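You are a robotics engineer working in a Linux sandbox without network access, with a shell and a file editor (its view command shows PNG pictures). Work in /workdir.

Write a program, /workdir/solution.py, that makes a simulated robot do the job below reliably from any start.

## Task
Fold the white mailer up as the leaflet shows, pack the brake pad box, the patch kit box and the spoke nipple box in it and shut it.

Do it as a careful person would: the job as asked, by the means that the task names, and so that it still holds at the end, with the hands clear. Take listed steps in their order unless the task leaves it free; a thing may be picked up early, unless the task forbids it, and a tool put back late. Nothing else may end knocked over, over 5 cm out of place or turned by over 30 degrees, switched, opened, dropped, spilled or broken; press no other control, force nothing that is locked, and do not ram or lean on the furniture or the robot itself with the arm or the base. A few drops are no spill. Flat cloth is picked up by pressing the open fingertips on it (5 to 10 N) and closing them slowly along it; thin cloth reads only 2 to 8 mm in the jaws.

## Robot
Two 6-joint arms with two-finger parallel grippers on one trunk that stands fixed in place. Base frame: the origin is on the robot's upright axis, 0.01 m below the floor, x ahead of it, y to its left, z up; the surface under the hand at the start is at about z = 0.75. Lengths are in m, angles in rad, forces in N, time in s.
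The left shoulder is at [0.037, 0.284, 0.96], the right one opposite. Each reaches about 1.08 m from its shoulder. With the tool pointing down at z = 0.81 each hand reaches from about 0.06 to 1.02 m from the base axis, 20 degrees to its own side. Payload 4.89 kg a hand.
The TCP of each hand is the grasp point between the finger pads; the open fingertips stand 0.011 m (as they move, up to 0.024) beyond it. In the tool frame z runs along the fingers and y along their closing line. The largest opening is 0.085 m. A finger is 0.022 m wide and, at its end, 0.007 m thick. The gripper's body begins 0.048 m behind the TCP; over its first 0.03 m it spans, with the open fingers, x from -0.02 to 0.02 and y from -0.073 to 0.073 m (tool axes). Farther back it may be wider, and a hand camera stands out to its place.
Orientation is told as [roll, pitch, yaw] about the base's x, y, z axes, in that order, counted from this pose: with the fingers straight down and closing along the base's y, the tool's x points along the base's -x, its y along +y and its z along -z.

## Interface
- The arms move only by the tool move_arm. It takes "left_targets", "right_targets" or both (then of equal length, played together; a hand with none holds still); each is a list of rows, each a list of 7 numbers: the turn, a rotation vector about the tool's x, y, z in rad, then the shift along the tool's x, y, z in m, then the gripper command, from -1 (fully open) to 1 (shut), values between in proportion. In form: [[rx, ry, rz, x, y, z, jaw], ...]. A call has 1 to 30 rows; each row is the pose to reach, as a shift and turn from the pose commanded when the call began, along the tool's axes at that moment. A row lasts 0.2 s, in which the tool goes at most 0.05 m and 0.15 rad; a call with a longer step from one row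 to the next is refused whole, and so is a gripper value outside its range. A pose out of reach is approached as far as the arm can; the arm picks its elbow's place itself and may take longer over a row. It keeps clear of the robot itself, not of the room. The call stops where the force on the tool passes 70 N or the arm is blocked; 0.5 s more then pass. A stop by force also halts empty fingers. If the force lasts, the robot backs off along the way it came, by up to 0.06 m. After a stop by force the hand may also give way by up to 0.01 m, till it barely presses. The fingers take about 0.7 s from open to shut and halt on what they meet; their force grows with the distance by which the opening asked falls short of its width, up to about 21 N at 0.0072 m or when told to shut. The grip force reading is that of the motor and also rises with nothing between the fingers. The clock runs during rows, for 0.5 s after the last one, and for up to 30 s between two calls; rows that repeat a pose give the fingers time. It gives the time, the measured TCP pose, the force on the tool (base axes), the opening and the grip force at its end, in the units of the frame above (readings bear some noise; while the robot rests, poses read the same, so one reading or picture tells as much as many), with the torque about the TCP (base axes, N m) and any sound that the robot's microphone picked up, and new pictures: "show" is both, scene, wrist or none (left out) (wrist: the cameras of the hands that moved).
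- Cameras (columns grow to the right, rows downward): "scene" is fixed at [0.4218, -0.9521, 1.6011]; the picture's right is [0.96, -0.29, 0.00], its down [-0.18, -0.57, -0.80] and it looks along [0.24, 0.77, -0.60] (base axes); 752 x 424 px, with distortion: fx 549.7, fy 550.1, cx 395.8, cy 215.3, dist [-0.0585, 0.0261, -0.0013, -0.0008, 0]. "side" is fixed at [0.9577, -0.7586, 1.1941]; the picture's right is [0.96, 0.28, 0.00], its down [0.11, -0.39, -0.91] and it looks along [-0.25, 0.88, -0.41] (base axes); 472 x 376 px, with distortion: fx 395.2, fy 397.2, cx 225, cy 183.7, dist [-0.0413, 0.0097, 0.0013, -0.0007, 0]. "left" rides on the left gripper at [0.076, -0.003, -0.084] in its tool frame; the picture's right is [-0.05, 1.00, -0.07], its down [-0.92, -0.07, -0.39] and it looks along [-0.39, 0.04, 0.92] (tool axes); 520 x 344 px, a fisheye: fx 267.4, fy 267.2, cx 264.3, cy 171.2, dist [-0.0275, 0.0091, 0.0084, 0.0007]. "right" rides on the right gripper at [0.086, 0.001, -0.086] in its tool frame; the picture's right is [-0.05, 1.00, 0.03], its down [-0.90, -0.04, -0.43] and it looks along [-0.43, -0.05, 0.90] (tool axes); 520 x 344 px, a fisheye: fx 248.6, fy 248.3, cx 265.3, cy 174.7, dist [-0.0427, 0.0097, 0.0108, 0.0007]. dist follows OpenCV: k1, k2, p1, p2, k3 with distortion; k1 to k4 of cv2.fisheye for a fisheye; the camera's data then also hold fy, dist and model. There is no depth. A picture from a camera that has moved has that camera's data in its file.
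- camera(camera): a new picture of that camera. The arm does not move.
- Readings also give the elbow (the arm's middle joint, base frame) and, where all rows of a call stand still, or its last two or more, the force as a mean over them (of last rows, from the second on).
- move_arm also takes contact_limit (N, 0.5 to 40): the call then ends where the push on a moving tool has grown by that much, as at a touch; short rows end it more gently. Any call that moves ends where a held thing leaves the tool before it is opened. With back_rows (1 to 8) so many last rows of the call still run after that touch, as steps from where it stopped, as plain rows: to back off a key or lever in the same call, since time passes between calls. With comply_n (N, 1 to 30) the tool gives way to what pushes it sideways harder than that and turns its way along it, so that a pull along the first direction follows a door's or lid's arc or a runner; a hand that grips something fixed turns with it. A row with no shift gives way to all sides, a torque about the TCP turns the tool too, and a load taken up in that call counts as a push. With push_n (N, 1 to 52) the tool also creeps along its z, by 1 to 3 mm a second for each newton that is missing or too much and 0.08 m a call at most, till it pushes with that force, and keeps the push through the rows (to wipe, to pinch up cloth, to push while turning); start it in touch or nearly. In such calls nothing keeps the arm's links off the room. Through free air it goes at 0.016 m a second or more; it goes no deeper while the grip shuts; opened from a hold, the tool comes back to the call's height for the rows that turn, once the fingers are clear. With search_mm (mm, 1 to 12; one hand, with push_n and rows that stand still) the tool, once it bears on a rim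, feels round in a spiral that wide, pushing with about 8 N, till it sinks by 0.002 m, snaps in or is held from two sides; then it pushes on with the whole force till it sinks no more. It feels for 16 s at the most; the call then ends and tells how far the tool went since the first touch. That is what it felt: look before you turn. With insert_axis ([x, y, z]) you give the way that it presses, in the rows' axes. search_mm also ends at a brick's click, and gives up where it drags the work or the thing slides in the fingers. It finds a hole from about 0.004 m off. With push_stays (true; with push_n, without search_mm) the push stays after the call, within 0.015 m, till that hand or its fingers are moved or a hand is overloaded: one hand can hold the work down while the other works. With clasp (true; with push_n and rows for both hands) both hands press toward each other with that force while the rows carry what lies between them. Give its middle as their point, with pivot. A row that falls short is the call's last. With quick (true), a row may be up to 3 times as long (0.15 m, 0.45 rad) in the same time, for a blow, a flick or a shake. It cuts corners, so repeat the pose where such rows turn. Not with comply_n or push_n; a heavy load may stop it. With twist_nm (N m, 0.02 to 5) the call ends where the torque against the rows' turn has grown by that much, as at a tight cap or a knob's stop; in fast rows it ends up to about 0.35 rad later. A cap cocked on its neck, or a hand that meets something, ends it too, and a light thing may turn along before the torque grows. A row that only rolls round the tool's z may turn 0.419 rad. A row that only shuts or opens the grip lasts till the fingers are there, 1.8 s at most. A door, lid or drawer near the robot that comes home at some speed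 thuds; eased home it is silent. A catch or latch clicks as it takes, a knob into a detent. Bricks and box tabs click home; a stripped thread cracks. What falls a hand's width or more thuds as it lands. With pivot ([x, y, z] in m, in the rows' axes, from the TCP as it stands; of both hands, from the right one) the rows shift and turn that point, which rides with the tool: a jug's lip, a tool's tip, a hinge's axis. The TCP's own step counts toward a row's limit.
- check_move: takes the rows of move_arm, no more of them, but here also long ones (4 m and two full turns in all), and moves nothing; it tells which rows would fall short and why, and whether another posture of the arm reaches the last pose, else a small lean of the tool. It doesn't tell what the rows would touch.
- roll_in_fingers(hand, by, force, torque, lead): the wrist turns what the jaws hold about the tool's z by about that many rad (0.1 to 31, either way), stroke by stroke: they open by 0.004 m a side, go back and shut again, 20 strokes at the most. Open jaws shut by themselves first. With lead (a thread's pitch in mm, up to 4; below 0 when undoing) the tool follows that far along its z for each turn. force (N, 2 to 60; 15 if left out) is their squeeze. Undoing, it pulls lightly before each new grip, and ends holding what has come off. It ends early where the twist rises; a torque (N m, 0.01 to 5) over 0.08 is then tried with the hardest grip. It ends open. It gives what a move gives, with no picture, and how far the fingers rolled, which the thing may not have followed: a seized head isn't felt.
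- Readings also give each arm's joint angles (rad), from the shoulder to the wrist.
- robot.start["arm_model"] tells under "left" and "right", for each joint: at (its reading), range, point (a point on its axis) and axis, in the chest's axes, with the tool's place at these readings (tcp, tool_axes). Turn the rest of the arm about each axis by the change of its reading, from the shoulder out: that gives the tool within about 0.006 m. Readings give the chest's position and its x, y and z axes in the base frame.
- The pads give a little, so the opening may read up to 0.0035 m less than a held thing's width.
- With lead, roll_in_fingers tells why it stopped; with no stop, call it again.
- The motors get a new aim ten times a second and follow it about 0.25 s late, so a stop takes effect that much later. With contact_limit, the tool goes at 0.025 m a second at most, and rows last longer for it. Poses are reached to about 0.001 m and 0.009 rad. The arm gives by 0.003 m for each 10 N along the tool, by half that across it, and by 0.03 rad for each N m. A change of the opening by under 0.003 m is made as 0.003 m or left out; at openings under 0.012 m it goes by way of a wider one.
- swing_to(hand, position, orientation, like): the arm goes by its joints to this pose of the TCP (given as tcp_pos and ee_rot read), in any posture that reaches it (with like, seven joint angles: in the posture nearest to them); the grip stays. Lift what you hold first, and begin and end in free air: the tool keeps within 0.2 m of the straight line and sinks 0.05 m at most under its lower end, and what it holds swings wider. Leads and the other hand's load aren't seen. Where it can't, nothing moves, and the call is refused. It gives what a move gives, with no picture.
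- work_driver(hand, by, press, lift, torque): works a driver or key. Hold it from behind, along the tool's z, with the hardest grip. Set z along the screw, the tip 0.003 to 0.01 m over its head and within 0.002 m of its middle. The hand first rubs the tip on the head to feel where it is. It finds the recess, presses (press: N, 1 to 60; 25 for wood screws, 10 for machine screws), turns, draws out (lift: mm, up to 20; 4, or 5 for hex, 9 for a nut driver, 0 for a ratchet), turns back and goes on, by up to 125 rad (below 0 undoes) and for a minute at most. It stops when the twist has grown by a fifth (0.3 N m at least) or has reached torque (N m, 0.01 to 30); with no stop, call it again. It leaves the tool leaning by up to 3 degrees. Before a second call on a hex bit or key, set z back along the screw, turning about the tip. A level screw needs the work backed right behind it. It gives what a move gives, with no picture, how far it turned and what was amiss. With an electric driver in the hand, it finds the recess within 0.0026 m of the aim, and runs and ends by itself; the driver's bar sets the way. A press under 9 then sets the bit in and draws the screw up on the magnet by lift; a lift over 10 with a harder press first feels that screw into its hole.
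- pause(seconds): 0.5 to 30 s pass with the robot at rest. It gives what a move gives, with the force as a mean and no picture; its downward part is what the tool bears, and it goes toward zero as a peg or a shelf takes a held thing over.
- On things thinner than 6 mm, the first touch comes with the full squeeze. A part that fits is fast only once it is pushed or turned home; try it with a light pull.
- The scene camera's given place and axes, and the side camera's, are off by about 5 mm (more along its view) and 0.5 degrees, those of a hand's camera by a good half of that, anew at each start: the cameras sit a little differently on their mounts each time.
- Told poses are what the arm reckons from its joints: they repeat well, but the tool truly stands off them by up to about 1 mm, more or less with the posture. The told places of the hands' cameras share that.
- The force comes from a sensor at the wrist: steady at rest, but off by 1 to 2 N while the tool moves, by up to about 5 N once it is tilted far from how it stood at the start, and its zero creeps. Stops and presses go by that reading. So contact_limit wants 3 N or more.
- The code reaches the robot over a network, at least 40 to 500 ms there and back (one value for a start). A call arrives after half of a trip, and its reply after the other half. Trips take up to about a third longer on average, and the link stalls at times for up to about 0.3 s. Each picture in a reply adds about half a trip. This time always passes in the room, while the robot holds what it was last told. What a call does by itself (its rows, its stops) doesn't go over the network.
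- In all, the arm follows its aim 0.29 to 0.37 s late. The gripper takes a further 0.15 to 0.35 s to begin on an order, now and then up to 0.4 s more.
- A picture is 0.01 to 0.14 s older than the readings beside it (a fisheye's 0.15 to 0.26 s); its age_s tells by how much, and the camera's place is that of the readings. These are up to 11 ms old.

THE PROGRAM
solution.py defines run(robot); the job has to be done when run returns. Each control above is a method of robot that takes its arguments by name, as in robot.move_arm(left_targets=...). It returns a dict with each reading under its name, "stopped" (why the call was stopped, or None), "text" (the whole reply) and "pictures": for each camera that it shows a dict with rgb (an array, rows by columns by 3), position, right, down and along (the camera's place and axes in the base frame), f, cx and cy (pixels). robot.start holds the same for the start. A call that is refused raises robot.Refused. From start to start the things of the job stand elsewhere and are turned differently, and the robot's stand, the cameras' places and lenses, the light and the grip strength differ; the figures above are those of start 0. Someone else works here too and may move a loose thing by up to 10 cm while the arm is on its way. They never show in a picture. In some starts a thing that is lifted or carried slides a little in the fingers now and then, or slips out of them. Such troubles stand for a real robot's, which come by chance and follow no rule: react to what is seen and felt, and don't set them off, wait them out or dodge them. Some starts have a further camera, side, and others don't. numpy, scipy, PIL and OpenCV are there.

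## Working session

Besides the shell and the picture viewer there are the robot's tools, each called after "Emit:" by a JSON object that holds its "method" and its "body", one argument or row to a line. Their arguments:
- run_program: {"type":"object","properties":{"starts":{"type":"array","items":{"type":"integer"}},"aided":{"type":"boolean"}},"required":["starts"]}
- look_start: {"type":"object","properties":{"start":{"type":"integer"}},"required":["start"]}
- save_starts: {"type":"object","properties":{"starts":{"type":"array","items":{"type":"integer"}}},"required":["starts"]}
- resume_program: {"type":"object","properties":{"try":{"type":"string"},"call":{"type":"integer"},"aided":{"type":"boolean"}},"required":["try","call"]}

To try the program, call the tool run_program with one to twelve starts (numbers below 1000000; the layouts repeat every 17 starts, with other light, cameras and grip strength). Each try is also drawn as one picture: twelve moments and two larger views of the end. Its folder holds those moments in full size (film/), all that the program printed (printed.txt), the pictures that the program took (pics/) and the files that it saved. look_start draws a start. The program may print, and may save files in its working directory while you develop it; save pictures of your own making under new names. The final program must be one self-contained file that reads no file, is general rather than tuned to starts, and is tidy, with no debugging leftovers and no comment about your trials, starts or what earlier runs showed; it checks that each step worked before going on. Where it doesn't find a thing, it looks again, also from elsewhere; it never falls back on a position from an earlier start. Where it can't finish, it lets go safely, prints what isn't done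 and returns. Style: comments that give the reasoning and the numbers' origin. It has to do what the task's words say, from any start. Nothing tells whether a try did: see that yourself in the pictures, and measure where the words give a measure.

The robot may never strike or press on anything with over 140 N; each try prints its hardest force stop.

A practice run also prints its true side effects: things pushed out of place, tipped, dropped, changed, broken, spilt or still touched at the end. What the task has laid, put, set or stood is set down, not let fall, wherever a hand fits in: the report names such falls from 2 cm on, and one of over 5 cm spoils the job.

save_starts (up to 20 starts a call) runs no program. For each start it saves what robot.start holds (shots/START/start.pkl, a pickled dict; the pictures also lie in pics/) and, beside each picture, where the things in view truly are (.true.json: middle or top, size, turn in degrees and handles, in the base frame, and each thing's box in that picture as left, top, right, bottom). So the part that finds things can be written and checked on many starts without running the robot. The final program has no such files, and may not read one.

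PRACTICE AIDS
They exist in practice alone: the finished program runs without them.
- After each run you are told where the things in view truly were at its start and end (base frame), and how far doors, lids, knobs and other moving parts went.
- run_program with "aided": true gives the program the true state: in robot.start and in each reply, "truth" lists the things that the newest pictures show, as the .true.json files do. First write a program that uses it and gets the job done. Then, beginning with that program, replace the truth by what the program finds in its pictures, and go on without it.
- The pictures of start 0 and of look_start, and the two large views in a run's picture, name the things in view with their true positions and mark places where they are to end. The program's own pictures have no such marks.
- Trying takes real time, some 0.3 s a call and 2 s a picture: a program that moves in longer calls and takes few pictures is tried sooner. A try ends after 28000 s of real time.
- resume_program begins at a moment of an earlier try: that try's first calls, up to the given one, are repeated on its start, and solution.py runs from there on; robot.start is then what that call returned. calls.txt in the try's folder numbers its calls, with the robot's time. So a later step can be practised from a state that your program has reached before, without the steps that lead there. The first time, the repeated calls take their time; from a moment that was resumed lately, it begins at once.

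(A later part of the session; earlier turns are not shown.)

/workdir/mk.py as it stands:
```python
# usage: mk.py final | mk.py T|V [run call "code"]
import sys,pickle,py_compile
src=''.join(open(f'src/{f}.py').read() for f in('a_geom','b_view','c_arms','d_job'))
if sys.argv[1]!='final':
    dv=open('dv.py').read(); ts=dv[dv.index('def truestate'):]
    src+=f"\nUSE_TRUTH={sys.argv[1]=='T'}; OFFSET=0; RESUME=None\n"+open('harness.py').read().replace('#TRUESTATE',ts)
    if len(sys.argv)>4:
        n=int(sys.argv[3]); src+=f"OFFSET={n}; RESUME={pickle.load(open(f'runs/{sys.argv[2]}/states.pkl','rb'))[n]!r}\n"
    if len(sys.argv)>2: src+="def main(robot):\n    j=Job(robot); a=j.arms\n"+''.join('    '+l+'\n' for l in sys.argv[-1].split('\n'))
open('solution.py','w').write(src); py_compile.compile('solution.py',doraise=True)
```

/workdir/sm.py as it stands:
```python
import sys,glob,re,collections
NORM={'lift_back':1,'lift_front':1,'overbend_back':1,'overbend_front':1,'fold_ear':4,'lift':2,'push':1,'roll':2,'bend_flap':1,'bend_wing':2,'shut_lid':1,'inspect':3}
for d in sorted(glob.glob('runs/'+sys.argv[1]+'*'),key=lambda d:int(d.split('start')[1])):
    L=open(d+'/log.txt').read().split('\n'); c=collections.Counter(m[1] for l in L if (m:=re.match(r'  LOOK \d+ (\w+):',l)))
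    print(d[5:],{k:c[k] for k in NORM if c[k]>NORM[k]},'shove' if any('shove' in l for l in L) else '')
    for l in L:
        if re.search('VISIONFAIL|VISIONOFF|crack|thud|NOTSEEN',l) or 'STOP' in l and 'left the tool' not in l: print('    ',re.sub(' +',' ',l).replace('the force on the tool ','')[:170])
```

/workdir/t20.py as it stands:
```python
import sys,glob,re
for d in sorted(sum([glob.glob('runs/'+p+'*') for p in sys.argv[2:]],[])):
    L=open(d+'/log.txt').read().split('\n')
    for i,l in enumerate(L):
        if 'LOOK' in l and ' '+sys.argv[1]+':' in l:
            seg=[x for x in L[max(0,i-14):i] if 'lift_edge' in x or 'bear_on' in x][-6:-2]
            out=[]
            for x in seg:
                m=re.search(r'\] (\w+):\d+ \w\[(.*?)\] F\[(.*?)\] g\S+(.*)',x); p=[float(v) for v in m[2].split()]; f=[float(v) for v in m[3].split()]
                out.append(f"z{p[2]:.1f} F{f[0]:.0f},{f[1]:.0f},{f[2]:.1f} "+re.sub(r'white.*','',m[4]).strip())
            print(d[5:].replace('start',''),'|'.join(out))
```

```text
truly, at the end (base frame, m): white mailer middle [0.522, 0.048, 0.742], turned -91.0 degrees; brake pad box middle [0.526, 0.1, 0.752], turned 177.0 degrees; white mailer inside top [0.526, 0.048, 0.744], turned -91.0 degrees; patch kit box middle [0.523, -0.006, 0.752], turned 178.0 degrees; spoke nipple box middle [0.525, 0.047, 0.752], turned 179.0 degrees; white mailer left wall top middle [0.524, 0.138, 0.807], turned to 92.8 degrees (shut 90.0, open 0.0); white mailer right wall top middle [0.519, -0.043, 0.807], turned to 92.8 degrees (shut 90.0, open 0.0); white mailer left front ear middle [0.492, 0.138, 0.774], turned to 89.5 degrees (shut 90.0, open 0.0); white mailer left outer wall middle [0.524, 0.141, 0.775], turned to 89.6 degrees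 (shut 90.0, open 0.0); white mailer right outer wall middle [0.519, -0.046, 0.775], turned to 89.6 degrees (shut 90.0, open 0.0); white mailer right front ear middle [0.488, -0.042, 0.774], turned to 89.5 degrees (shut 90.0, open 0.0); white mailer left lid wing middle [0.525, 0.13, 0.781], turned to 89.1 degrees (shut 90.0, open 0.0); white mailer right lid wing middle [0.521, -0.035, 0.781], turned to 89.1 degrees (shut 90.0, open 0.0); white mailer left inner wall middle [0.524, 0.134, 0.775], turned to 86.6 degrees (shut 90.0, open 0.0); white mailer right inner wall middle [0.519, -0.039, 0.775], turned to 86.6 degrees (shut 90.0, open 0.0); white mailer right back ear middle [0.55, -0.043, 0.773], turned to 89.5 degrees (shut 90.0, open 0.0)
truly, parts that move: white mailer left back ear turns from 90 (shut) to 0 (open) degrees: 0 at the start, -43.4 to 154.5 on the way, 89.5 at the end; white mailer left inner wall turns from 90 (shut) to 0 (open) degrees: 0 at the start, 0 to 109.8 on the way, 86.6 at the end; white mailer left lid wing turns from 90 (shut) to 0 (open) degrees: 0 at the start, -0.2 to 164.9 on the way, 89.1 at the end; white mailer left wall top turns from 90 (shut) to 0 (open) degrees: 0 at the start, -0.2 to 99.2 on the way, 92.8 at the end; white mailer left outer wall turns from 90 (shut) to 0 (open) degrees: -0 at the start, -0.3 to 90.4 on the way, 89.6 at the end; white mailer right lid wing turns from 90 (shut) to 0 (open) degrees: 0 at the start, -0.4 to 164.4 on the way, 89.1 at the end; white mailer right back ear turns from 90 (shut) to 0 (open) degrees: 0 at the start, -43.4 to 155.3 on the way, 89.5 at the end; white mailer right inner wall turns from 90 (shut) to 0 (open) degrees: 0 at the start, 0 to 109.6 on the way, 86.6 at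 the end
The mailer is folded, packed and shut.

start 724727: the program ran to its end; ended at 818 s after 364 calls; force stops 0; side effects: none; picture: runs/053_start724727/film.png
truly, at the start (base frame, m): white mailer middle [0.609, 0.014, 0.751], turned -75.0 degrees; brake pad box middle [0.556, 0.347, 0.758], turned 41.0 degrees; white mailer inside top [0.613, 0.015, 0.753], turned -75.0 degrees; patch kit box middle [0.716, -0.285, 0.757], turned -100.0 degrees; spoke nipple box middle [0.855, -0.164, 0.758], turned -88.0 degrees; white mailer left wall top middle [0.568, 0.171, 0.751], turned to 0.0 degrees (shut 90.0, open 0.0); white mailer left outer wall middle [0.577, 0.136, 0.751], turned to -0.0 degrees (shut 90.0, open 0.0); white mailer left inner wall middle [0.559, 0.205, 0.751], turned to 0.0 degrees (shut 90.0, open 0.0); white mailer left front ear middle [0.495, 0.103, 0.751], turned to -0.0 degrees (shut 90.0, open 0.0); white mailer left back ear middle [0.665, 0.148, 0.751], turned to 0.0 degrees (shut 90.0, open 0.0); white mailer front wall middle [0.523, -0.008, 0.751], turned to -0.0 degrees (shut 90.0, open 0.0); white mailer back wall middle [0.695, 0.037, 0.751], turned to -0.0 degrees (shut 90.0, open 0.0); white mailer left lid wing middle [0.753, 0.162, 0.751], turned to 0.0 degrees (shut 90.0, open 0.0); white mailer right front ear middle [0.553, -0.119, 0.751], turned to -0.0 degrees (shut 90.0, open 0.0); white mailer right inner wall middle [0.659, -0.176, 0.751], turned to 0.0 degrees (shut 90.0, open 0.0); white mailer lid middle [0.78, 0.059, 0.751], turned to -0.0 degrees (shut 90.0, open 0.0)
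truly, at the end (base frame, m): white mailer middle [0.618, -0.006, 0.751], turned -91.0 degrees; brake pad box middle [0.62, 0.046, 0.761], turned -2.0 degrees; white mailer inside top [0.622, -0.006, 0.753], turned -91.0 degrees; patch kit box middle [0.619, -0.057, 0.76], turned 179.0 degrees; spoke nipple box middle [0.621, -0.006, 0.761], turned 179.0 degrees; white mailer left wall top middle [0.619, 0.085, 0.816], turned to 92.2 degrees (shut 90.0, open 0.0); white mailer right wall top middle [0.616, -0.096, 0.816], turned to 93.6 degrees (shut 90.0, open 0.0); white mailer left front ear middle [0.588, 0.085, 0.783], turned to 89.5 degrees (shut 90.0, open 0.0); white mailer left outer wall middle [0.62, 0.088, 0.784], turned to 89.6 degrees (shut 90.0, open 0.0); white mailer right front ear middle [0.584, -0.095, 0.783], turned to 89.5 degrees (shut 90.0, open 0.0); white mailer right outer wall middle [0.616, -0.099, 0.784], turned to 89.6 degrees (shut 90.0, open 0.0); white mailer left lid wing middle [0.62, 0.077, 0.79], turned to 89.1 degrees (shut 90.0, open 0.0); white mailer right lid wing middle [0.617, -0.088, 0.79], turned to 89.1 degrees (shut 90.0, open 0.0); white mailer left inner wall middle [0.619, 0.081, 0.784], turned to 87.2 degrees (shut 90.0, open 0.0); white mailer right inner wall middle [0.616, -0.092, 0.784], turned to 85.7 degrees (shut 90.0, open 0.0); white mailer left back ear middle [0.65, 0.084, 0.782], turned to 89.5 degrees (shut 90.0, open 0.0)
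truly, parts that move: white mailer left wall top turns from 90 (shut) to 0 (open) degrees: 0 at the start, 0 to 97.5 on the way, 92.2 at the end; white mailer left outer wall turns from 90 (shut) to 0 (open) degrees: -0 at the start, -0 to 90.2 on the way, 89.6 at the end; white mailer left inner wall turns from 90 (shut) to 0 (open) degrees: 0 at the start, 0 to 109.4 on the way, 87.2 at the end; white mailer left front ear turns from 90 (shut) to 0 (open) degrees: -0 at the start, -16.8 to 162.1 on the way, 89.5 at the end; white mailer left back ear turns from 90 (shut) to 0 (open) degrees: 0 at the start, -30.3 to 156.2 on the way, 89.5 at the end; white mailer front wall turns from 90 (shut) to 0 (open) degrees: -0 at the start, -0 to 144 on the way, 89.2 at the end; white mailer back wall turns from 90 (shut) to 0 (open) degrees: -0 at the start, -0 to 92.4 on the way, 91.1 at the end; white mailer left lid wing turns from 90 (shut) to 0 (open) degrees: 0 at the start, -1 to 164 on the way, 89.1 at the end
The mailer is folded, packed and shut.
```

```bash
cd /workdir; ls runs/053_start592219 runs/053_start592219/pics | head -12 | tr '\n' ' '; sed -n 20,23p runs/053_start592219/calls.txt | cut -c1-200; python3 mk.py V
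```

```text
runs/053_start592219: calls.txt film film.png pics printed.txt solution.py  runs/053_start592219/pics: 000_left.json 000_left.png 000_right.json 20 46.1 s move_arm
21 49.2 s move_arm
22 52.0 s move_arm
23 54.0 s move_arm
```

Emit:
{"method": "run_program", "body": {
  "starts": [828126,592219],
  "aided": true
}}

```text
start 828126: the program ran to its end; ended at 1091 s after 450 calls; force stops 0; side effects: none; picture: runs/054_start828126/film.png
truly, at the start (base frame, m): white mailer middle [0.646, -0.029, 0.745], turned -109.0 degrees; brake pad box middle [0.636, 0.342, 0.752], turned 27.0 degrees; white mailer inside top [0.65, -0.031, 0.746], turned -109.0 degrees; patch kit box middle [0.664, -0.325, 0.751], turned -103.0 degrees; spoke nipple box middle [0.771, -0.307, 0.752], turned -95.0 degrees; white mailer left inner wall middle [0.712, 0.157, 0.745], turned to 0.0 degrees (shut 90.0, open 0.0); white mailer left wall top middle [0.7, 0.123, 0.745], turned to 0.0 degrees (shut 90.0, open 0.0); white mailer left outer wall middle [0.688, 0.09, 0.745], turned to -0.0 degrees (shut 90.0, open 0.0); white mailer left front ear middle [0.602, 0.108, 0.745], turned to -0.0 degrees (shut 90.0, open 0.0); white mailer left back ear middle [0.767, 0.05, 0.745], turned to 0.0 degrees (shut 90.0, open 0.0); white mailer right inner wall middle [0.58, -0.215, 0.745], turned to 0.0 degrees (shut 90.0, open 0.0); white mailer right wall top middle [0.592, -0.182, 0.745], turned to 0.0 degrees (shut 90.0, open 0.0); white mailer right back ear middle [0.69, -0.167, 0.745], turned to 0.0 degrees (shut 90.0, open 0.0); white mailer right outer wall middle [0.604, -0.148, 0.745], turned to -0.0 degrees (shut 90.0, open 0.0); white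 mailer front wall middle [0.563, 0.0, 0.745], turned to 0.0 degrees (shut 90.0, open 0.0); white mailer right lid wing middle [0.777, -0.188, 0.745], turned to 0.0 degrees (shut 90.0, open 0.0)
truly, at the end (base frame, m): white mailer middle [0.677, 0.044, 0.745], turned -100.0 degrees; brake pad box middle [0.69, 0.081, 0.755], turned -11.0 degrees; white mailer inside top [0.681, 0.043, 0.746], turned -100.0 degrees; patch kit box middle [0.674, -0.018, 0.754], turned 169.0 degrees; spoke nipple box middle [0.681, 0.031, 0.755], turned 169.0 degrees; white mailer left lid wing middle [0.689, 0.125, 0.822], turned to 89.0 degrees (shut 90.0, open 0.0); white mailer left wall top middle [0.694, 0.132, 0.81], turned to 85.3 degrees (shut 90.0, open 0.0); white mailer right lid wing middle [0.659, -0.036, 0.822], turned to 90.2 degrees (shut 90.0, open 0.0); white mailer tuck flap middle [0.616, 0.055, 0.865], turned to 51.8 degrees (shut 90.0, open 0.0); white mailer right wall top middle [0.661, -0.045, 0.81], turned to 86.9 degrees (shut 90.0, open 0.0); white mailer left front ear middle [0.663, 0.138, 0.776], turned to 89.5 degrees (shut 90.0, open 0.0); white mailer left outer wall middle [0.694, 0.136, 0.778], turned to 89.6 degrees (shut 90.0, open 0.0); white mailer left inner wall middle [0.693, 0.129, 0.779], turned to 94.0 degrees (shut 90.0, open 0.0); white mailer right outer wall middle [0.66, -0.048, 0.778], turned to 89.6 degrees (shut 90.0, open 0.0); white mailer lid middle [0.688, 0.042, 0.842], turned to 53.9 degrees (shut 90.0, open 0.0); white mailer right inner wall middle [0.662, -0.041, 0.778], turned to 92.5 degrees (shut 90.0, open 0.0)
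truly, parts that move: white mailer left inner wall turns from 90 (shut) to 0 (open) degrees: 0 at the start, 0 to 110.8 on the way, 94 at the end; white mailer left wall top turns from 90 (shut) to 0 (open) degrees: 0 at the start, -0.2 to 98.8 on the way, 85.3 at the end; white mailer left outer wall turns from 90 (shut) to 0 (open) degrees: -0 at the start, -0.5 to 90.4 on the way, 89.6 at the end; white mailer left front ear turns from 90 (shut) to 0 (open) degrees: -0 at the start, -8.2 to 161.6 on the way, 89.5 at the end; white mailer left back ear turns from 90 (shut) to 0 (open) degrees: 0 at the start, -14.4 to 153.6 on the way, 89.5 at the end; white mailer right inner wall turns from 90 (shut) to 0 (open) degrees: 0 at the start, 0 to 103 on the way, 92.5 at the end; white mailer right wall top turns from 90 (shut) to 0 (open) degrees: 0 at the start, 0 to 98.8 on the way, 86.9 at the end; white mailer right back ear turns from 90 (shut) to 0 (open) degrees: 0 at the start, -14.4 to 154.8 on the way, 89.5 at the end
Stopped, because shutting the lid didn't work. Not done: shutting it

start 592219: the program ran to its end; ended at 454 s after 171 calls; force stops 0; side effects: none; picture: runs/054_start592219/film.png
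truly, at the start (base frame, m): white mailer middle [0.395, -0.101, 0.744], turned -58.0 degrees; brake pad box middle [0.42, 0.211, 0.75], turned -86.0 degrees; white mailer inside top [0.398, -0.099, 0.745], turned -58.0 degrees; patch kit box middle [0.381, -0.386, 0.751], turned -85.0 degrees; spoke nipple box middle [0.473, -0.386, 0.75], turned -131.0 degrees; white mailer tuck flap middle [0.615, 0.037, 0.744], turned to -0.0 degrees (shut 90.0, open 0.0); white mailer lid middle [0.544, -0.008, 0.744], turned to -0.0 degrees (shut 90.0, open 0.0); white mailer right lid wing middle [0.601, -0.098, 0.744], turned to 0.0 degrees (shut 90.0, open 0.0); white mailer left lid wing middle [0.488, 0.082, 0.744], turned to 0.0 degrees (shut 90.0, open 0.0); white mailer back wall middle [0.47, -0.054, 0.744], turned to -0.0 degrees (shut 90.0, open 0.0); white mailer right back ear middle [0.53, -0.152, 0.744], turned to 0.0 degrees (shut 90.0, open 0.0); white mailer left back ear middle [0.408, 0.043, 0.744], turned to 0.0 degrees (shut 90.0, open 0.0); mailer leaflet middle [0.826, -0.138, 0.875], turned -98.0 degrees; white mailer right outer wall middle [0.461, -0.208, 0.744], turned to -0.0 degrees (shut 90.0, open 0.0); orange t-shirt middle [0.565, -0.674, 0.772], its own corners (two of the hem, then the upper outer ends) [[0.49, -0.644, 0.744], [0.55, -0.701, 0.747], [0.543, -0.757, 0.743], [0.521, -0.579, 0.743]], the middle of its top edge [0.659, -0.71, 0.751], 18% lying open; white mailer left outer wall middle [0.328, 0.006, 0.744], turned to -0.0 degrees (shut 90.0, open 0.0)
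truly, at the end (base frame, m): white mailer middle [0.438, -0.059, 0.744], turned -28.0 degrees; brake pad box middle [0.42, 0.211, 0.75], turned -86.0 degrees; white mailer inside top [0.439, -0.055, 0.745], turned -28.0 degrees; patch kit box middle [0.381, -0.386, 0.751], turned -85.0 degrees; spoke nipple box middle [0.473, -0.386, 0.75], turned -131.0 degrees; white mailer right front ear middle [0.503, -0.181, 0.767], turned to -0.0 degrees (shut 90.0, open 0.0); white mailer front wall middle [0.401, -0.128, 0.767], turned to 46.6 degrees (shut 90.0, open 0.0); white mailer tuck flap middle [0.48, 0.022, 0.944], turned to -1.1 degrees (shut 90.0, open 0.0); white mailer right lid wing middle [0.565, -0.044, 0.863], turned to -0.8 degrees (shut 90.0, open 0.0); white mailer right outer wall middle [0.549, -0.118, 0.744], turned to 0.2 degrees (shut 90.0, open 0.0); white mailer lid middle [0.472, 0.006, 0.862], turned to -8.8 degrees (shut 90.0, open 0.0); white mailer right wall top middle [0.58, -0.134, 0.744], turned to -0.1 degrees (shut 90.0, open 0.0); white mailer right back ear middle [0.569, -0.055, 0.775], turned to -13.6 degrees (shut 90.0, open 0.0); white mailer back wall middle [0.465, -0.007, 0.777], turned to 86.3 degrees (shut 90.0, open 0.0); white mailer right inner wall middle [0.612, -0.151, 0.744], turned to -0.1 degrees (shut 90.0, open 0.0); white mailer left lid wing middle [0.378, 0.055, 0.863], turned to 0.4 degrees (shut 90.0, open 0.0)
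truly, parts that move: white mailer tuck flap turns from 90 (shut) to 0 (open) degrees: -0 at the start, -1.1 to 1.1 on the way, -1.1 at the end; white mailer lid turns from 90 (shut) to 0 (open) degrees: -0 at the start, -58.7 to 9.4 on the way, -8.8 at the end; white mailer right lid wing turns from 90 (shut) to 0 (open) degrees: 0 at the start, -1.5 to 3.2 on the way, -0.8 at the end; white mailer left lid wing turns from 90 (shut) to 0 (open) degrees: 0 at the start, 0 to 0.4 on the way, 0.4 at the end; white mailer back wall turns from 90 (shut) to 0 (open) degrees: -0 at the start, -0 to 88.6 on the way, 86.3 at the end; white mailer right back ear turns from 90 (shut) to 0 (open) degrees: 0 at the start, -29.2 to 0 on the way, -13.6 at the end; white mailer left back ear turns from 90 (shut) to 0 (open) degrees: 0 at the start, -29.2 to 0 on the way, -13.6 at the end; white mailer right outer wall turns from 90 (shut) to 0 (open) degrees: -0 at the start, -0 to 4.5 on the way, 0.2 at the end
Stopped, because the mailer can't be made out. Not done: folding it, packing it, shutting it
```

```bash
cd /workdir; python3 sm.py 054; python3 t20.py lift_back 054; W=125 ./lg 054_start592219 135
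```

```text
054_start592219 {'lift_back': 5, 'overbend_front': 2} 
054_start828126 {'push': 3, 'shut_lid': 5} 
054_592219 z3.4 F0,1,1.6 |z3.2 F4,-1,1.6 |z3.3 F9,-3,0.5 |z4.8 F8,-4,-0.2 
054_592219 z3.5 F-0,0,3.4 |z3.2 F4,-0,3.9 |z3.5 F10,-3,0.9 |z4.9 F10,-3,0.0 
054_592219 z3.6 F-0,-0,4.0 |z3.4 F3,-1,3.4 |z3.5 F10,-3,0.0 |z4.6 F10,-3,-0.1 
054_592219 z3.6 F1,-1,2.5 |z3.4 F3,-1,1.7 |z3.7 F7,-1,1.0 |z5.5 F8,-1,0.3 
054_592219 z3.8 F1,-1,2.7 |z4.0 F4,-1,1.7 |z4.4 F9,-3,0.9 |z5.7 F10,-3,0.6 
054_828126 z2.0 F0,-0,0.3 TOUCH|z1.7 F-1,-0,2.8 |z1.3 F8,-2,0.5 |z3.7 F7,-2,-0.1 
[135] overbend_front:989 r[-23.7 -45.9 28.8] F[-3.6 -0.9 3.2] g0.0/64 F=90 rO=0 white=[38 2 2]10/0 
[137] travel:623 r[-100.7 -45.7 113.6] F[0.1 0.2 0.1] g0.0/65 F=50 
[138] travel:623 r[-140.1 -147.3 190. ] F[0.1 0.4 -0.1] g85.2/0 
 LOOK 139 overbend_front:992 1s q0.46 F=50 lfE=-1 rfE=-0 d[30.8 21.2 9.9] ERR[-0.4 -0.4 0.2] 
[140] overbend_front:988 r[-125.8 -45.4 22.2] F[0.3 0.2 0.8] g0.0/65 
[141] overbend_front:989 r[-23.9 -45.7 28.7] F[-1.6 0.3 1.1] g0.0/64 F=89 white=[39 4 2]10/0 
[143] travel:623 r[-101.6 -44.8 113.7] F[-0.1 0.3 0.4] g0.0/64 F=52 white=[48 6 2]13/0 
[144] travel:623 r[-162.5 -122.5 190.2] F[0.1 0.4 0.1] g85.2/0 
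 LOOK 145 overbend_front:992 2s q0.41 F=96 lfE=-8 rfE=-9 d[31.9 36. 13.5] ERR[0.1 -1.3 0.5] F:96/52 lfE:-8/0 rfE:-9/0
[147] travel:623 l[-1.9 204.5 61.8] F[-0.8 0.3 -0.5] g85.2/0 B=85 
[148] travel:623 l[141.5 146.5 190. ] F[-1.1 0.3 0.2] g85.2/0 
[150] travel:623 l[250. 147.5 260.7] F[-0.1 0.1 0.2] g85.2/0 
 SPOT 151 brake [190.5 175.5 38.5 76.2 38.1] ERR[0.3 -0.3 -0.1 0.2 0.1]
 SPOT 151 patch NONE true [-323.1 -130.7 39.6]
 SPOT 151 spoke NONE true [-270.9 -206.4 -6.4]
[152] travel:623 l[141.9 146.5 190.1] F[-0.7 0.3 0.7] g85.2/0 
[154] travel:623 r[-228. -180.9 260. ] F[0.2 0.5 -0.1] g85.2/0 
 SPOT 155 patch [-323.5 -131.4 40.3 74.6 44.1] ERR[0.4 -0.8 0.7 -0.4 -0.9]
 SPOT 155 spoke [-271.3 -207.3 -6.6 59.3 41.5] ERR[0.5 -0.8 -0.2 0.3 -1.5]
[156] travel:623 r[-187.6 -79. 191.2] F[0.3 0.3 -0.1] g85.2/0 
[157] travel:623 l[141.8 147.7 269.5] F[-0.9 -0. 0.5] g85.2/0 
[158] hold_front:816 r[-57.4 -74.4 111.3] F[-0.9 -0.3 -0.3] g40.0/0 
[159] hold_front:817 r[-56.9 -22.3 38.1] F[-0.6 -0.7 -0.1] g40.0/0 F=47 white=[0 2 2]-1/0 
[160] hold_front:818 r[-56.8 -21.2 37.8] F[-0.7 -0.6 -0.3] g0.0/64 
[161] hold_front:820 r[-56.8 -21.5 38.8] F[-0.7 -0.6 -0.7] g0.0/64 
[162] square_up:1036 r[-56.5 -22.3 39.4] F[0.1 -0.3 -0.1] g0.0/63 
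[163] travel:623 l[-39.7 199.9 190.2] F[-1.1 -0.6 0.5] g85.2/0 
 LOOK 164 fold_tray:1182 2s NONE
[165] travel:623 l[-40.4 150.2 260.9] F[-0.5 -0.1 -0.3] g85.2/0 B=87 white=[-64 38 2]55/0 
 LOOK 166 fold_tray:1182 3s NONE
[167] travel:623 l[-39.1 199.8 189.5] F[-0.9 -1.2 1. ] g85.2/0 Lid=-9 white=[-79 27 2]62/0 
```

```bash
cd /workdir && n=$(grep -m1 close_lid runs/054_start828126/log.txt | sed 's/^\[\([0-9]*\).*/\1/'); grep -E "bend_flap|LOOK.*bend_wing" runs/054_start828126/log.txt | sed 's/  */ /g' | cut -c1-130 | tail -7; W=135 ./lg 054_start828126 $((n-5)) $((n+30))
```

```text
[311|743] bend_flap:1377 l[ 64.2 24.9 191.2] F[-1.2 0.2 1.3] g2.9/83 
[312|749] bend_flap:1378 l[109.5 25.3 158.1] F[-7.2 -4.9 8.3] g2.9/83 B=87 Lid=-31 T=117 patch=[ 5 -50 11]-0/1 
[313|752] bend_flap:1380 l[ 44.1 24.6 182.7] F[-5.5 -2.3 4.5] g2.9/83 B=90 Lid=0 T=66 
[314|754] bend_flap:1381 l[ 43.3 24.8 182.5] F[-6.3 -1.6 4.3] g30.1/0 T=62 patch=[ 6 -52 11]-0/1 
 LOOK 317 bend_flap:1383 2s q0.30 Lid=-0 T=65 d[ 0.1 0.2 -0.1] ERR[-0.5 -1. -0.3] lfE:93/90 lT:89/85 lI:89/94 rbE:86/90 rT:90/87 r
 LOOK 331 bend_wing:1421 2s q0.30 Lid=-1 lW=88 d[ 0.3 -0.5 0.3] ERR[-0.1 -1.5 -0. ] lfE:93/90 lT:89/85 lI:89/94 rbE:86/90 rT:90/87
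 LOOK 355 bend_wing:1421 1s q0.38 Lid=-2 rW=89 d[ 0.1 0. -0.2] ERR[-0.1 -1.2 -0.2] lfE:93/90 lbE:85/90 lT:89/85 lI:90/94 rI:90/93
[361] pin:807 r[-0.7 -96. 130.9] F[-1.5 -0.5 0.3] g75.2/0 
[362] pin:808 r[0.7 -96.4 72.3] F[-1.3 -0.8 0.3] g75.2/0 
[363] pin:809 r[1.4 -96.2 64.8] F[-3.3 -0.6 15.4] g76.2/5 patch=[6 -53 10]1/0 
[364] close_lid:1443 l[29.1 24.3 161.2] F[0.6 0.5 0. ] g85.1/0 
[365] close_lid:1443 l[30.5 25.6 161.5] F[0.5 0.6 0.5] g85.1/0 
[366] close_lid:1444 l[-50.1 24.4 126.9] F[0.8 -0.5 2.6] g85.1/0 Lid=50 lW=88 
[367] close_lid:1446 l[-33.2 24.6 123.9] F[0.7 0.2 1.6] g52.5/1 Lid=48 T=64 white=[0 6 1]11/0 brake=[-8 57 11]11/0 patch=[15 -47 10]11/
[368] close_lid:1448 l[-10.9 23.6 105. ] F[0.3 -0.9 3.1] g52.5/0 Lid=60 white=[22 10 1]1/0 brake=[24 61 11]1/0 patch=[29 -45 10]1/0 spo
[369] close_lid:1449 l[-23.6 24.5 82.1] F[-0.9 -1. 1.9] g52.5/0 Lid=73 white=[20 11 1]1/0 brake=[21 62 11]1/0 patch=[27 -44 10]1/0 spok
[370] close_lid:1452 l[-28.5 24.3 91.5] F[0.6 -0.3 1.6] g62.4/0 T=62 brake=[23 61 11]1/0 spoke=[26 8 11]1/0 
[371] press_lid:1457 l[-31.8 24. 68. ] F[1.1 -1. 4.1] g63.4/1 Lid=86 T=49 white=[6 10 1]-0/0 brake=[10 60 11]1/0 patch=[15 -44 10]1/0 s
[373] travel:623 l[-32.8 24.6 78.1] F[0.3 -0.3 0.9] g62.4/0 Lid=84 white=[19 11 1]-0/0 brake=[22 61 11]1/0 patch=[27 -43 10]1/0 spoke=[
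[374] travel:623 l[-32.5 24.4 147.6] F[0.8 -0.4 0.2] g62.4/0 Lid=54 white=[10 11 1]2/0 brake=[12 60 11]3/0 patch=[21 -42 10]3/0 spoke=[
[375] travel:623 r[0.2 -118.5 94.2] F[-1.3 -0. -0.3] g76.5/0 
[376] travel:623 r[-34.4 -201.4 190.2] F[-0.8 0.2 0.1] g85.1/0 
[377] travel:623 l[-45.8 198.8 190.3] F[-1.1 -0.1 0.4] g85.1/0 
 LOOK 378 shut_lid:1473 1s q0.35 Lid=52 T=52 d[10.5 11.4 2.2] ERR[-0.6 0.7 0.3] T:52/49 lfE:93/90 lbE:85/90 lT:89/85 lI:90/94
[379] pin:807 r[0.1 -95.9 131.7] F[-1. -0.5 -0.1] g75.2/0 
[380] pin:808 r[0.1 -96. 72.1] F[-1.3 -0.3 0.4] g75.2/0 
[381] pin:809 r[0.7 -96. 65.6] F[-2.4 0.4 14.6] g76.2/5 
[382] close_lid:1443 l[-57.5 24.8 132. ] F[0.5 -0.1 1.1] g85.1/0 
[383] close_lid:1444 l[-50.2 25.1 125.2] F[0.5 0.1 0. ] g85.1/0 
[384] close_lid:1446 l[-33.8 25.7 122.8] F[0.6 -0.1 0.1] g52.5/0 
[385] close_lid:1448 l[-10.9 26.3 104.6] F[-2.5 1.5 3.2] g52.8/2 Lid=59 T=88 white=[9 1 1]-5/0 brake=[16 49 11]-4/0 patch=[13 -54 10]-4
[386] close_lid:1449 l[-24.2 25.4 80.6] F[-1.3 0.9 1.2] g52.5/0 Lid=76 T=76 
[387] close_lid:1452 l[-29.2 25.3 90.1] F[0.1 -0.6 0.6] g60.8/0 Lid=72 T=62 white=[0 5 1]-10/0 brake=[12 54 11]-10/0 patch=[0 -49 10]-9
[388] press_lid:1457 l[-32.3 24.8 73.3] F[0.2 0.3 1.9] g60.8/0 Lid=86 T=51 white=[-2 11 1]-3/0 brake=[4 58 11]-3/0 patch=[4 -46 10]-3/0
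[390] travel:623 l[-32.7 25.5 86. ] F[1. -0. 1.1] g60.8/1 Lid=75 white=[0 12 1]-3/0 brake=[6 58 11]-3/0 patch=[6 -44 10]-2/0 spoke=[6 5
[391] travel:623 l[-32.8 25.2 155.7] F[0.5 0.3 -0.7] g60.8/0 Lid=54 spoke=[4 5 11]-3/0 
[392] travel:623 r[0.3 -118.7 94.7] F[-1.1 -0.3 0.3] g75.2/0 
[393] travel:623 r[-42.5 -199.8 189.9] F[-1.2 -0.4 -0.2] g85.1/0 
[394] travel:623 l[-37.5 201.2 189.7] F[-1.2 -0.3 0.9] g85.1/0 
 LOOK 395 shut_lid:1473 1s q0.34 Lid=52 T=54 d[-1.6 12. -2. ] ERR[-0.3 0.4 0.1] T:54/51 lfE:93/90 lbE:85/90 lT:88/85 lI:90/94
```

```bash
cd /workdir
W=110 ./lg 054_start592219 18 29; grep -E "overbend_back|lift_front" runs/054_start592219/log.txt | grep -E "white|LOOK" | sed 's/  */ /g' | cut -c1-135 | tail -7
```

```text
[18] pin:807 l[-20.2 -24.8 68.6] F[-0.5 0.2 -0.2] g0.0/63 
[19] pin:808 l[-20. -25. 9.1] F[-0.4 0.3 0.1] g0.0/62 
[20] pin:809 l[-19.8 -25.6 8.4] F[-1.5 5.7 28.7] g0.0/70 
[21] travel:623 r[161. -96.5 70.3] F[0. -0.4 -0.2] g85.2/0 
[22] lift_edge:853 r[181.9 -97.6 12.9] F[0.4 -0.4 0. ] g85.2/0 
[23] lift_edge:856 r[181.8 -97.1 3.5] F[-0.1 -0.4 0.4] g85.2/0 TOUCH
[24] lift_edge:862 r[181.8 -97.7 3.4] F[0.2 0.6 1.6] g85.2/0 
[25] lift_edge:875 r[177.3 -96.2 3.2] F[4.1 -0.7 1.6] g85.2/0 
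[26] bear_on:873 r[176.7 -95.9 3.3] F[9.1 -3.1 0.5] g85.2/1 
[27] lift_edge:879 r[176.5 -95.9 4.8] F[8.2 -3.5 -0.2] g85.2/1 
[28] lift_edge:890 r[15.9 -94.6 164.5] F[0.1 0.1 0.5] g85.2/0 
[29] lift_edge:891 r[118.1 -94.6 126.5] F[-0.3 -0.1 0. ] g85.2/0 
[112|262] lift_front:943 l[ 26.8 -30.5 9.9] F[ 1.7 1.2 11.8] g0.0/71 F=47 white=[2 0 4]0/3 
[113|264] lift_front:944 l[ 27.1 -31. 8.3] F[ 1. 1.2 29.1] g0.0/71 F=49 white=[2 0 2]0/0 
 LOOK 119 lift_front:949 0s q0.50 F=43 B=35 d[1.4 1.2 0.6] ERR[ 0.4 -1.1 0.2] 
[126|296] overbend_back:974 r[ 56.2 -110.4 135.9] F[ 1.3 -0.2 0.4] g2.8/75 B=89 Lid=2 rW=-1 white=[-1 1 2]-0/0 
[127|300] overbend_back:975 r[ -0.9 -111.2 110.8] F[-1.4 0.8 31.3] g2.8/75 Lid=-51 lbE=-7 lO=-2 rbE=-7 white=[-4 0 3]-1/1 
[129|317] overbend_back:978 r[ 43.6 -110.8 135. ] F[-0.3 -0.1 0.7] g2.8/75 Lid=9 lbE=-14 lO=0 rbE=-14 white=[-1 1 2]-0/0 
 LOOK 133 overbend_back:981 1s q0.45 B=87 Lid=-2 lbE=-15 rbE=-9 d[-1.6 -0.9 -0.4] ERR[-0.2 -0.8 0.2] 
```

```bash
cd /workdir && wc -l src/*.py && cat mk.py
```

```text
  163 src/a_geom.py
  304 src/b_view.py
  183 src/c_arms.py
  863 src/d_job.py
 1513 total
# usage: mk.py final | mk.py T|V [run call "code"]
import sys,pickle,py_compile
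src=''.join(open(f'src/{f}.py').read() for f in('a_geom','b_view','c_arms','d_job'))
if sys.argv[1]!='final':
    dv=open('dv.py').read(); ts=dv[dv.index('def truestate'):]
    src+=f"\nUSE_TRUTH={sys.argv[1]=='T'}; OFFSET=0; RESUME=None\n"+open('harness.py').read().replace('#TRUESTATE',ts)
    if len(sys.argv)>4:
        n=int(sys.argv[3]); src+=f"OFFSET={n}; RESUME={pickle.load(open(f'runs/{sys.argv[2]}/states.pkl','rb'))[n]!r}\n"
    if len(sys.argv)>2: src+="def main(robot):\n    j=Job(robot); a=j.arms\n"+''.join('    '+l+'\n' for l in sys.argv[-1].split('\n'))
open('solution.py','w').write(src); py_compile.compile('solution.py',doraise=True)
```

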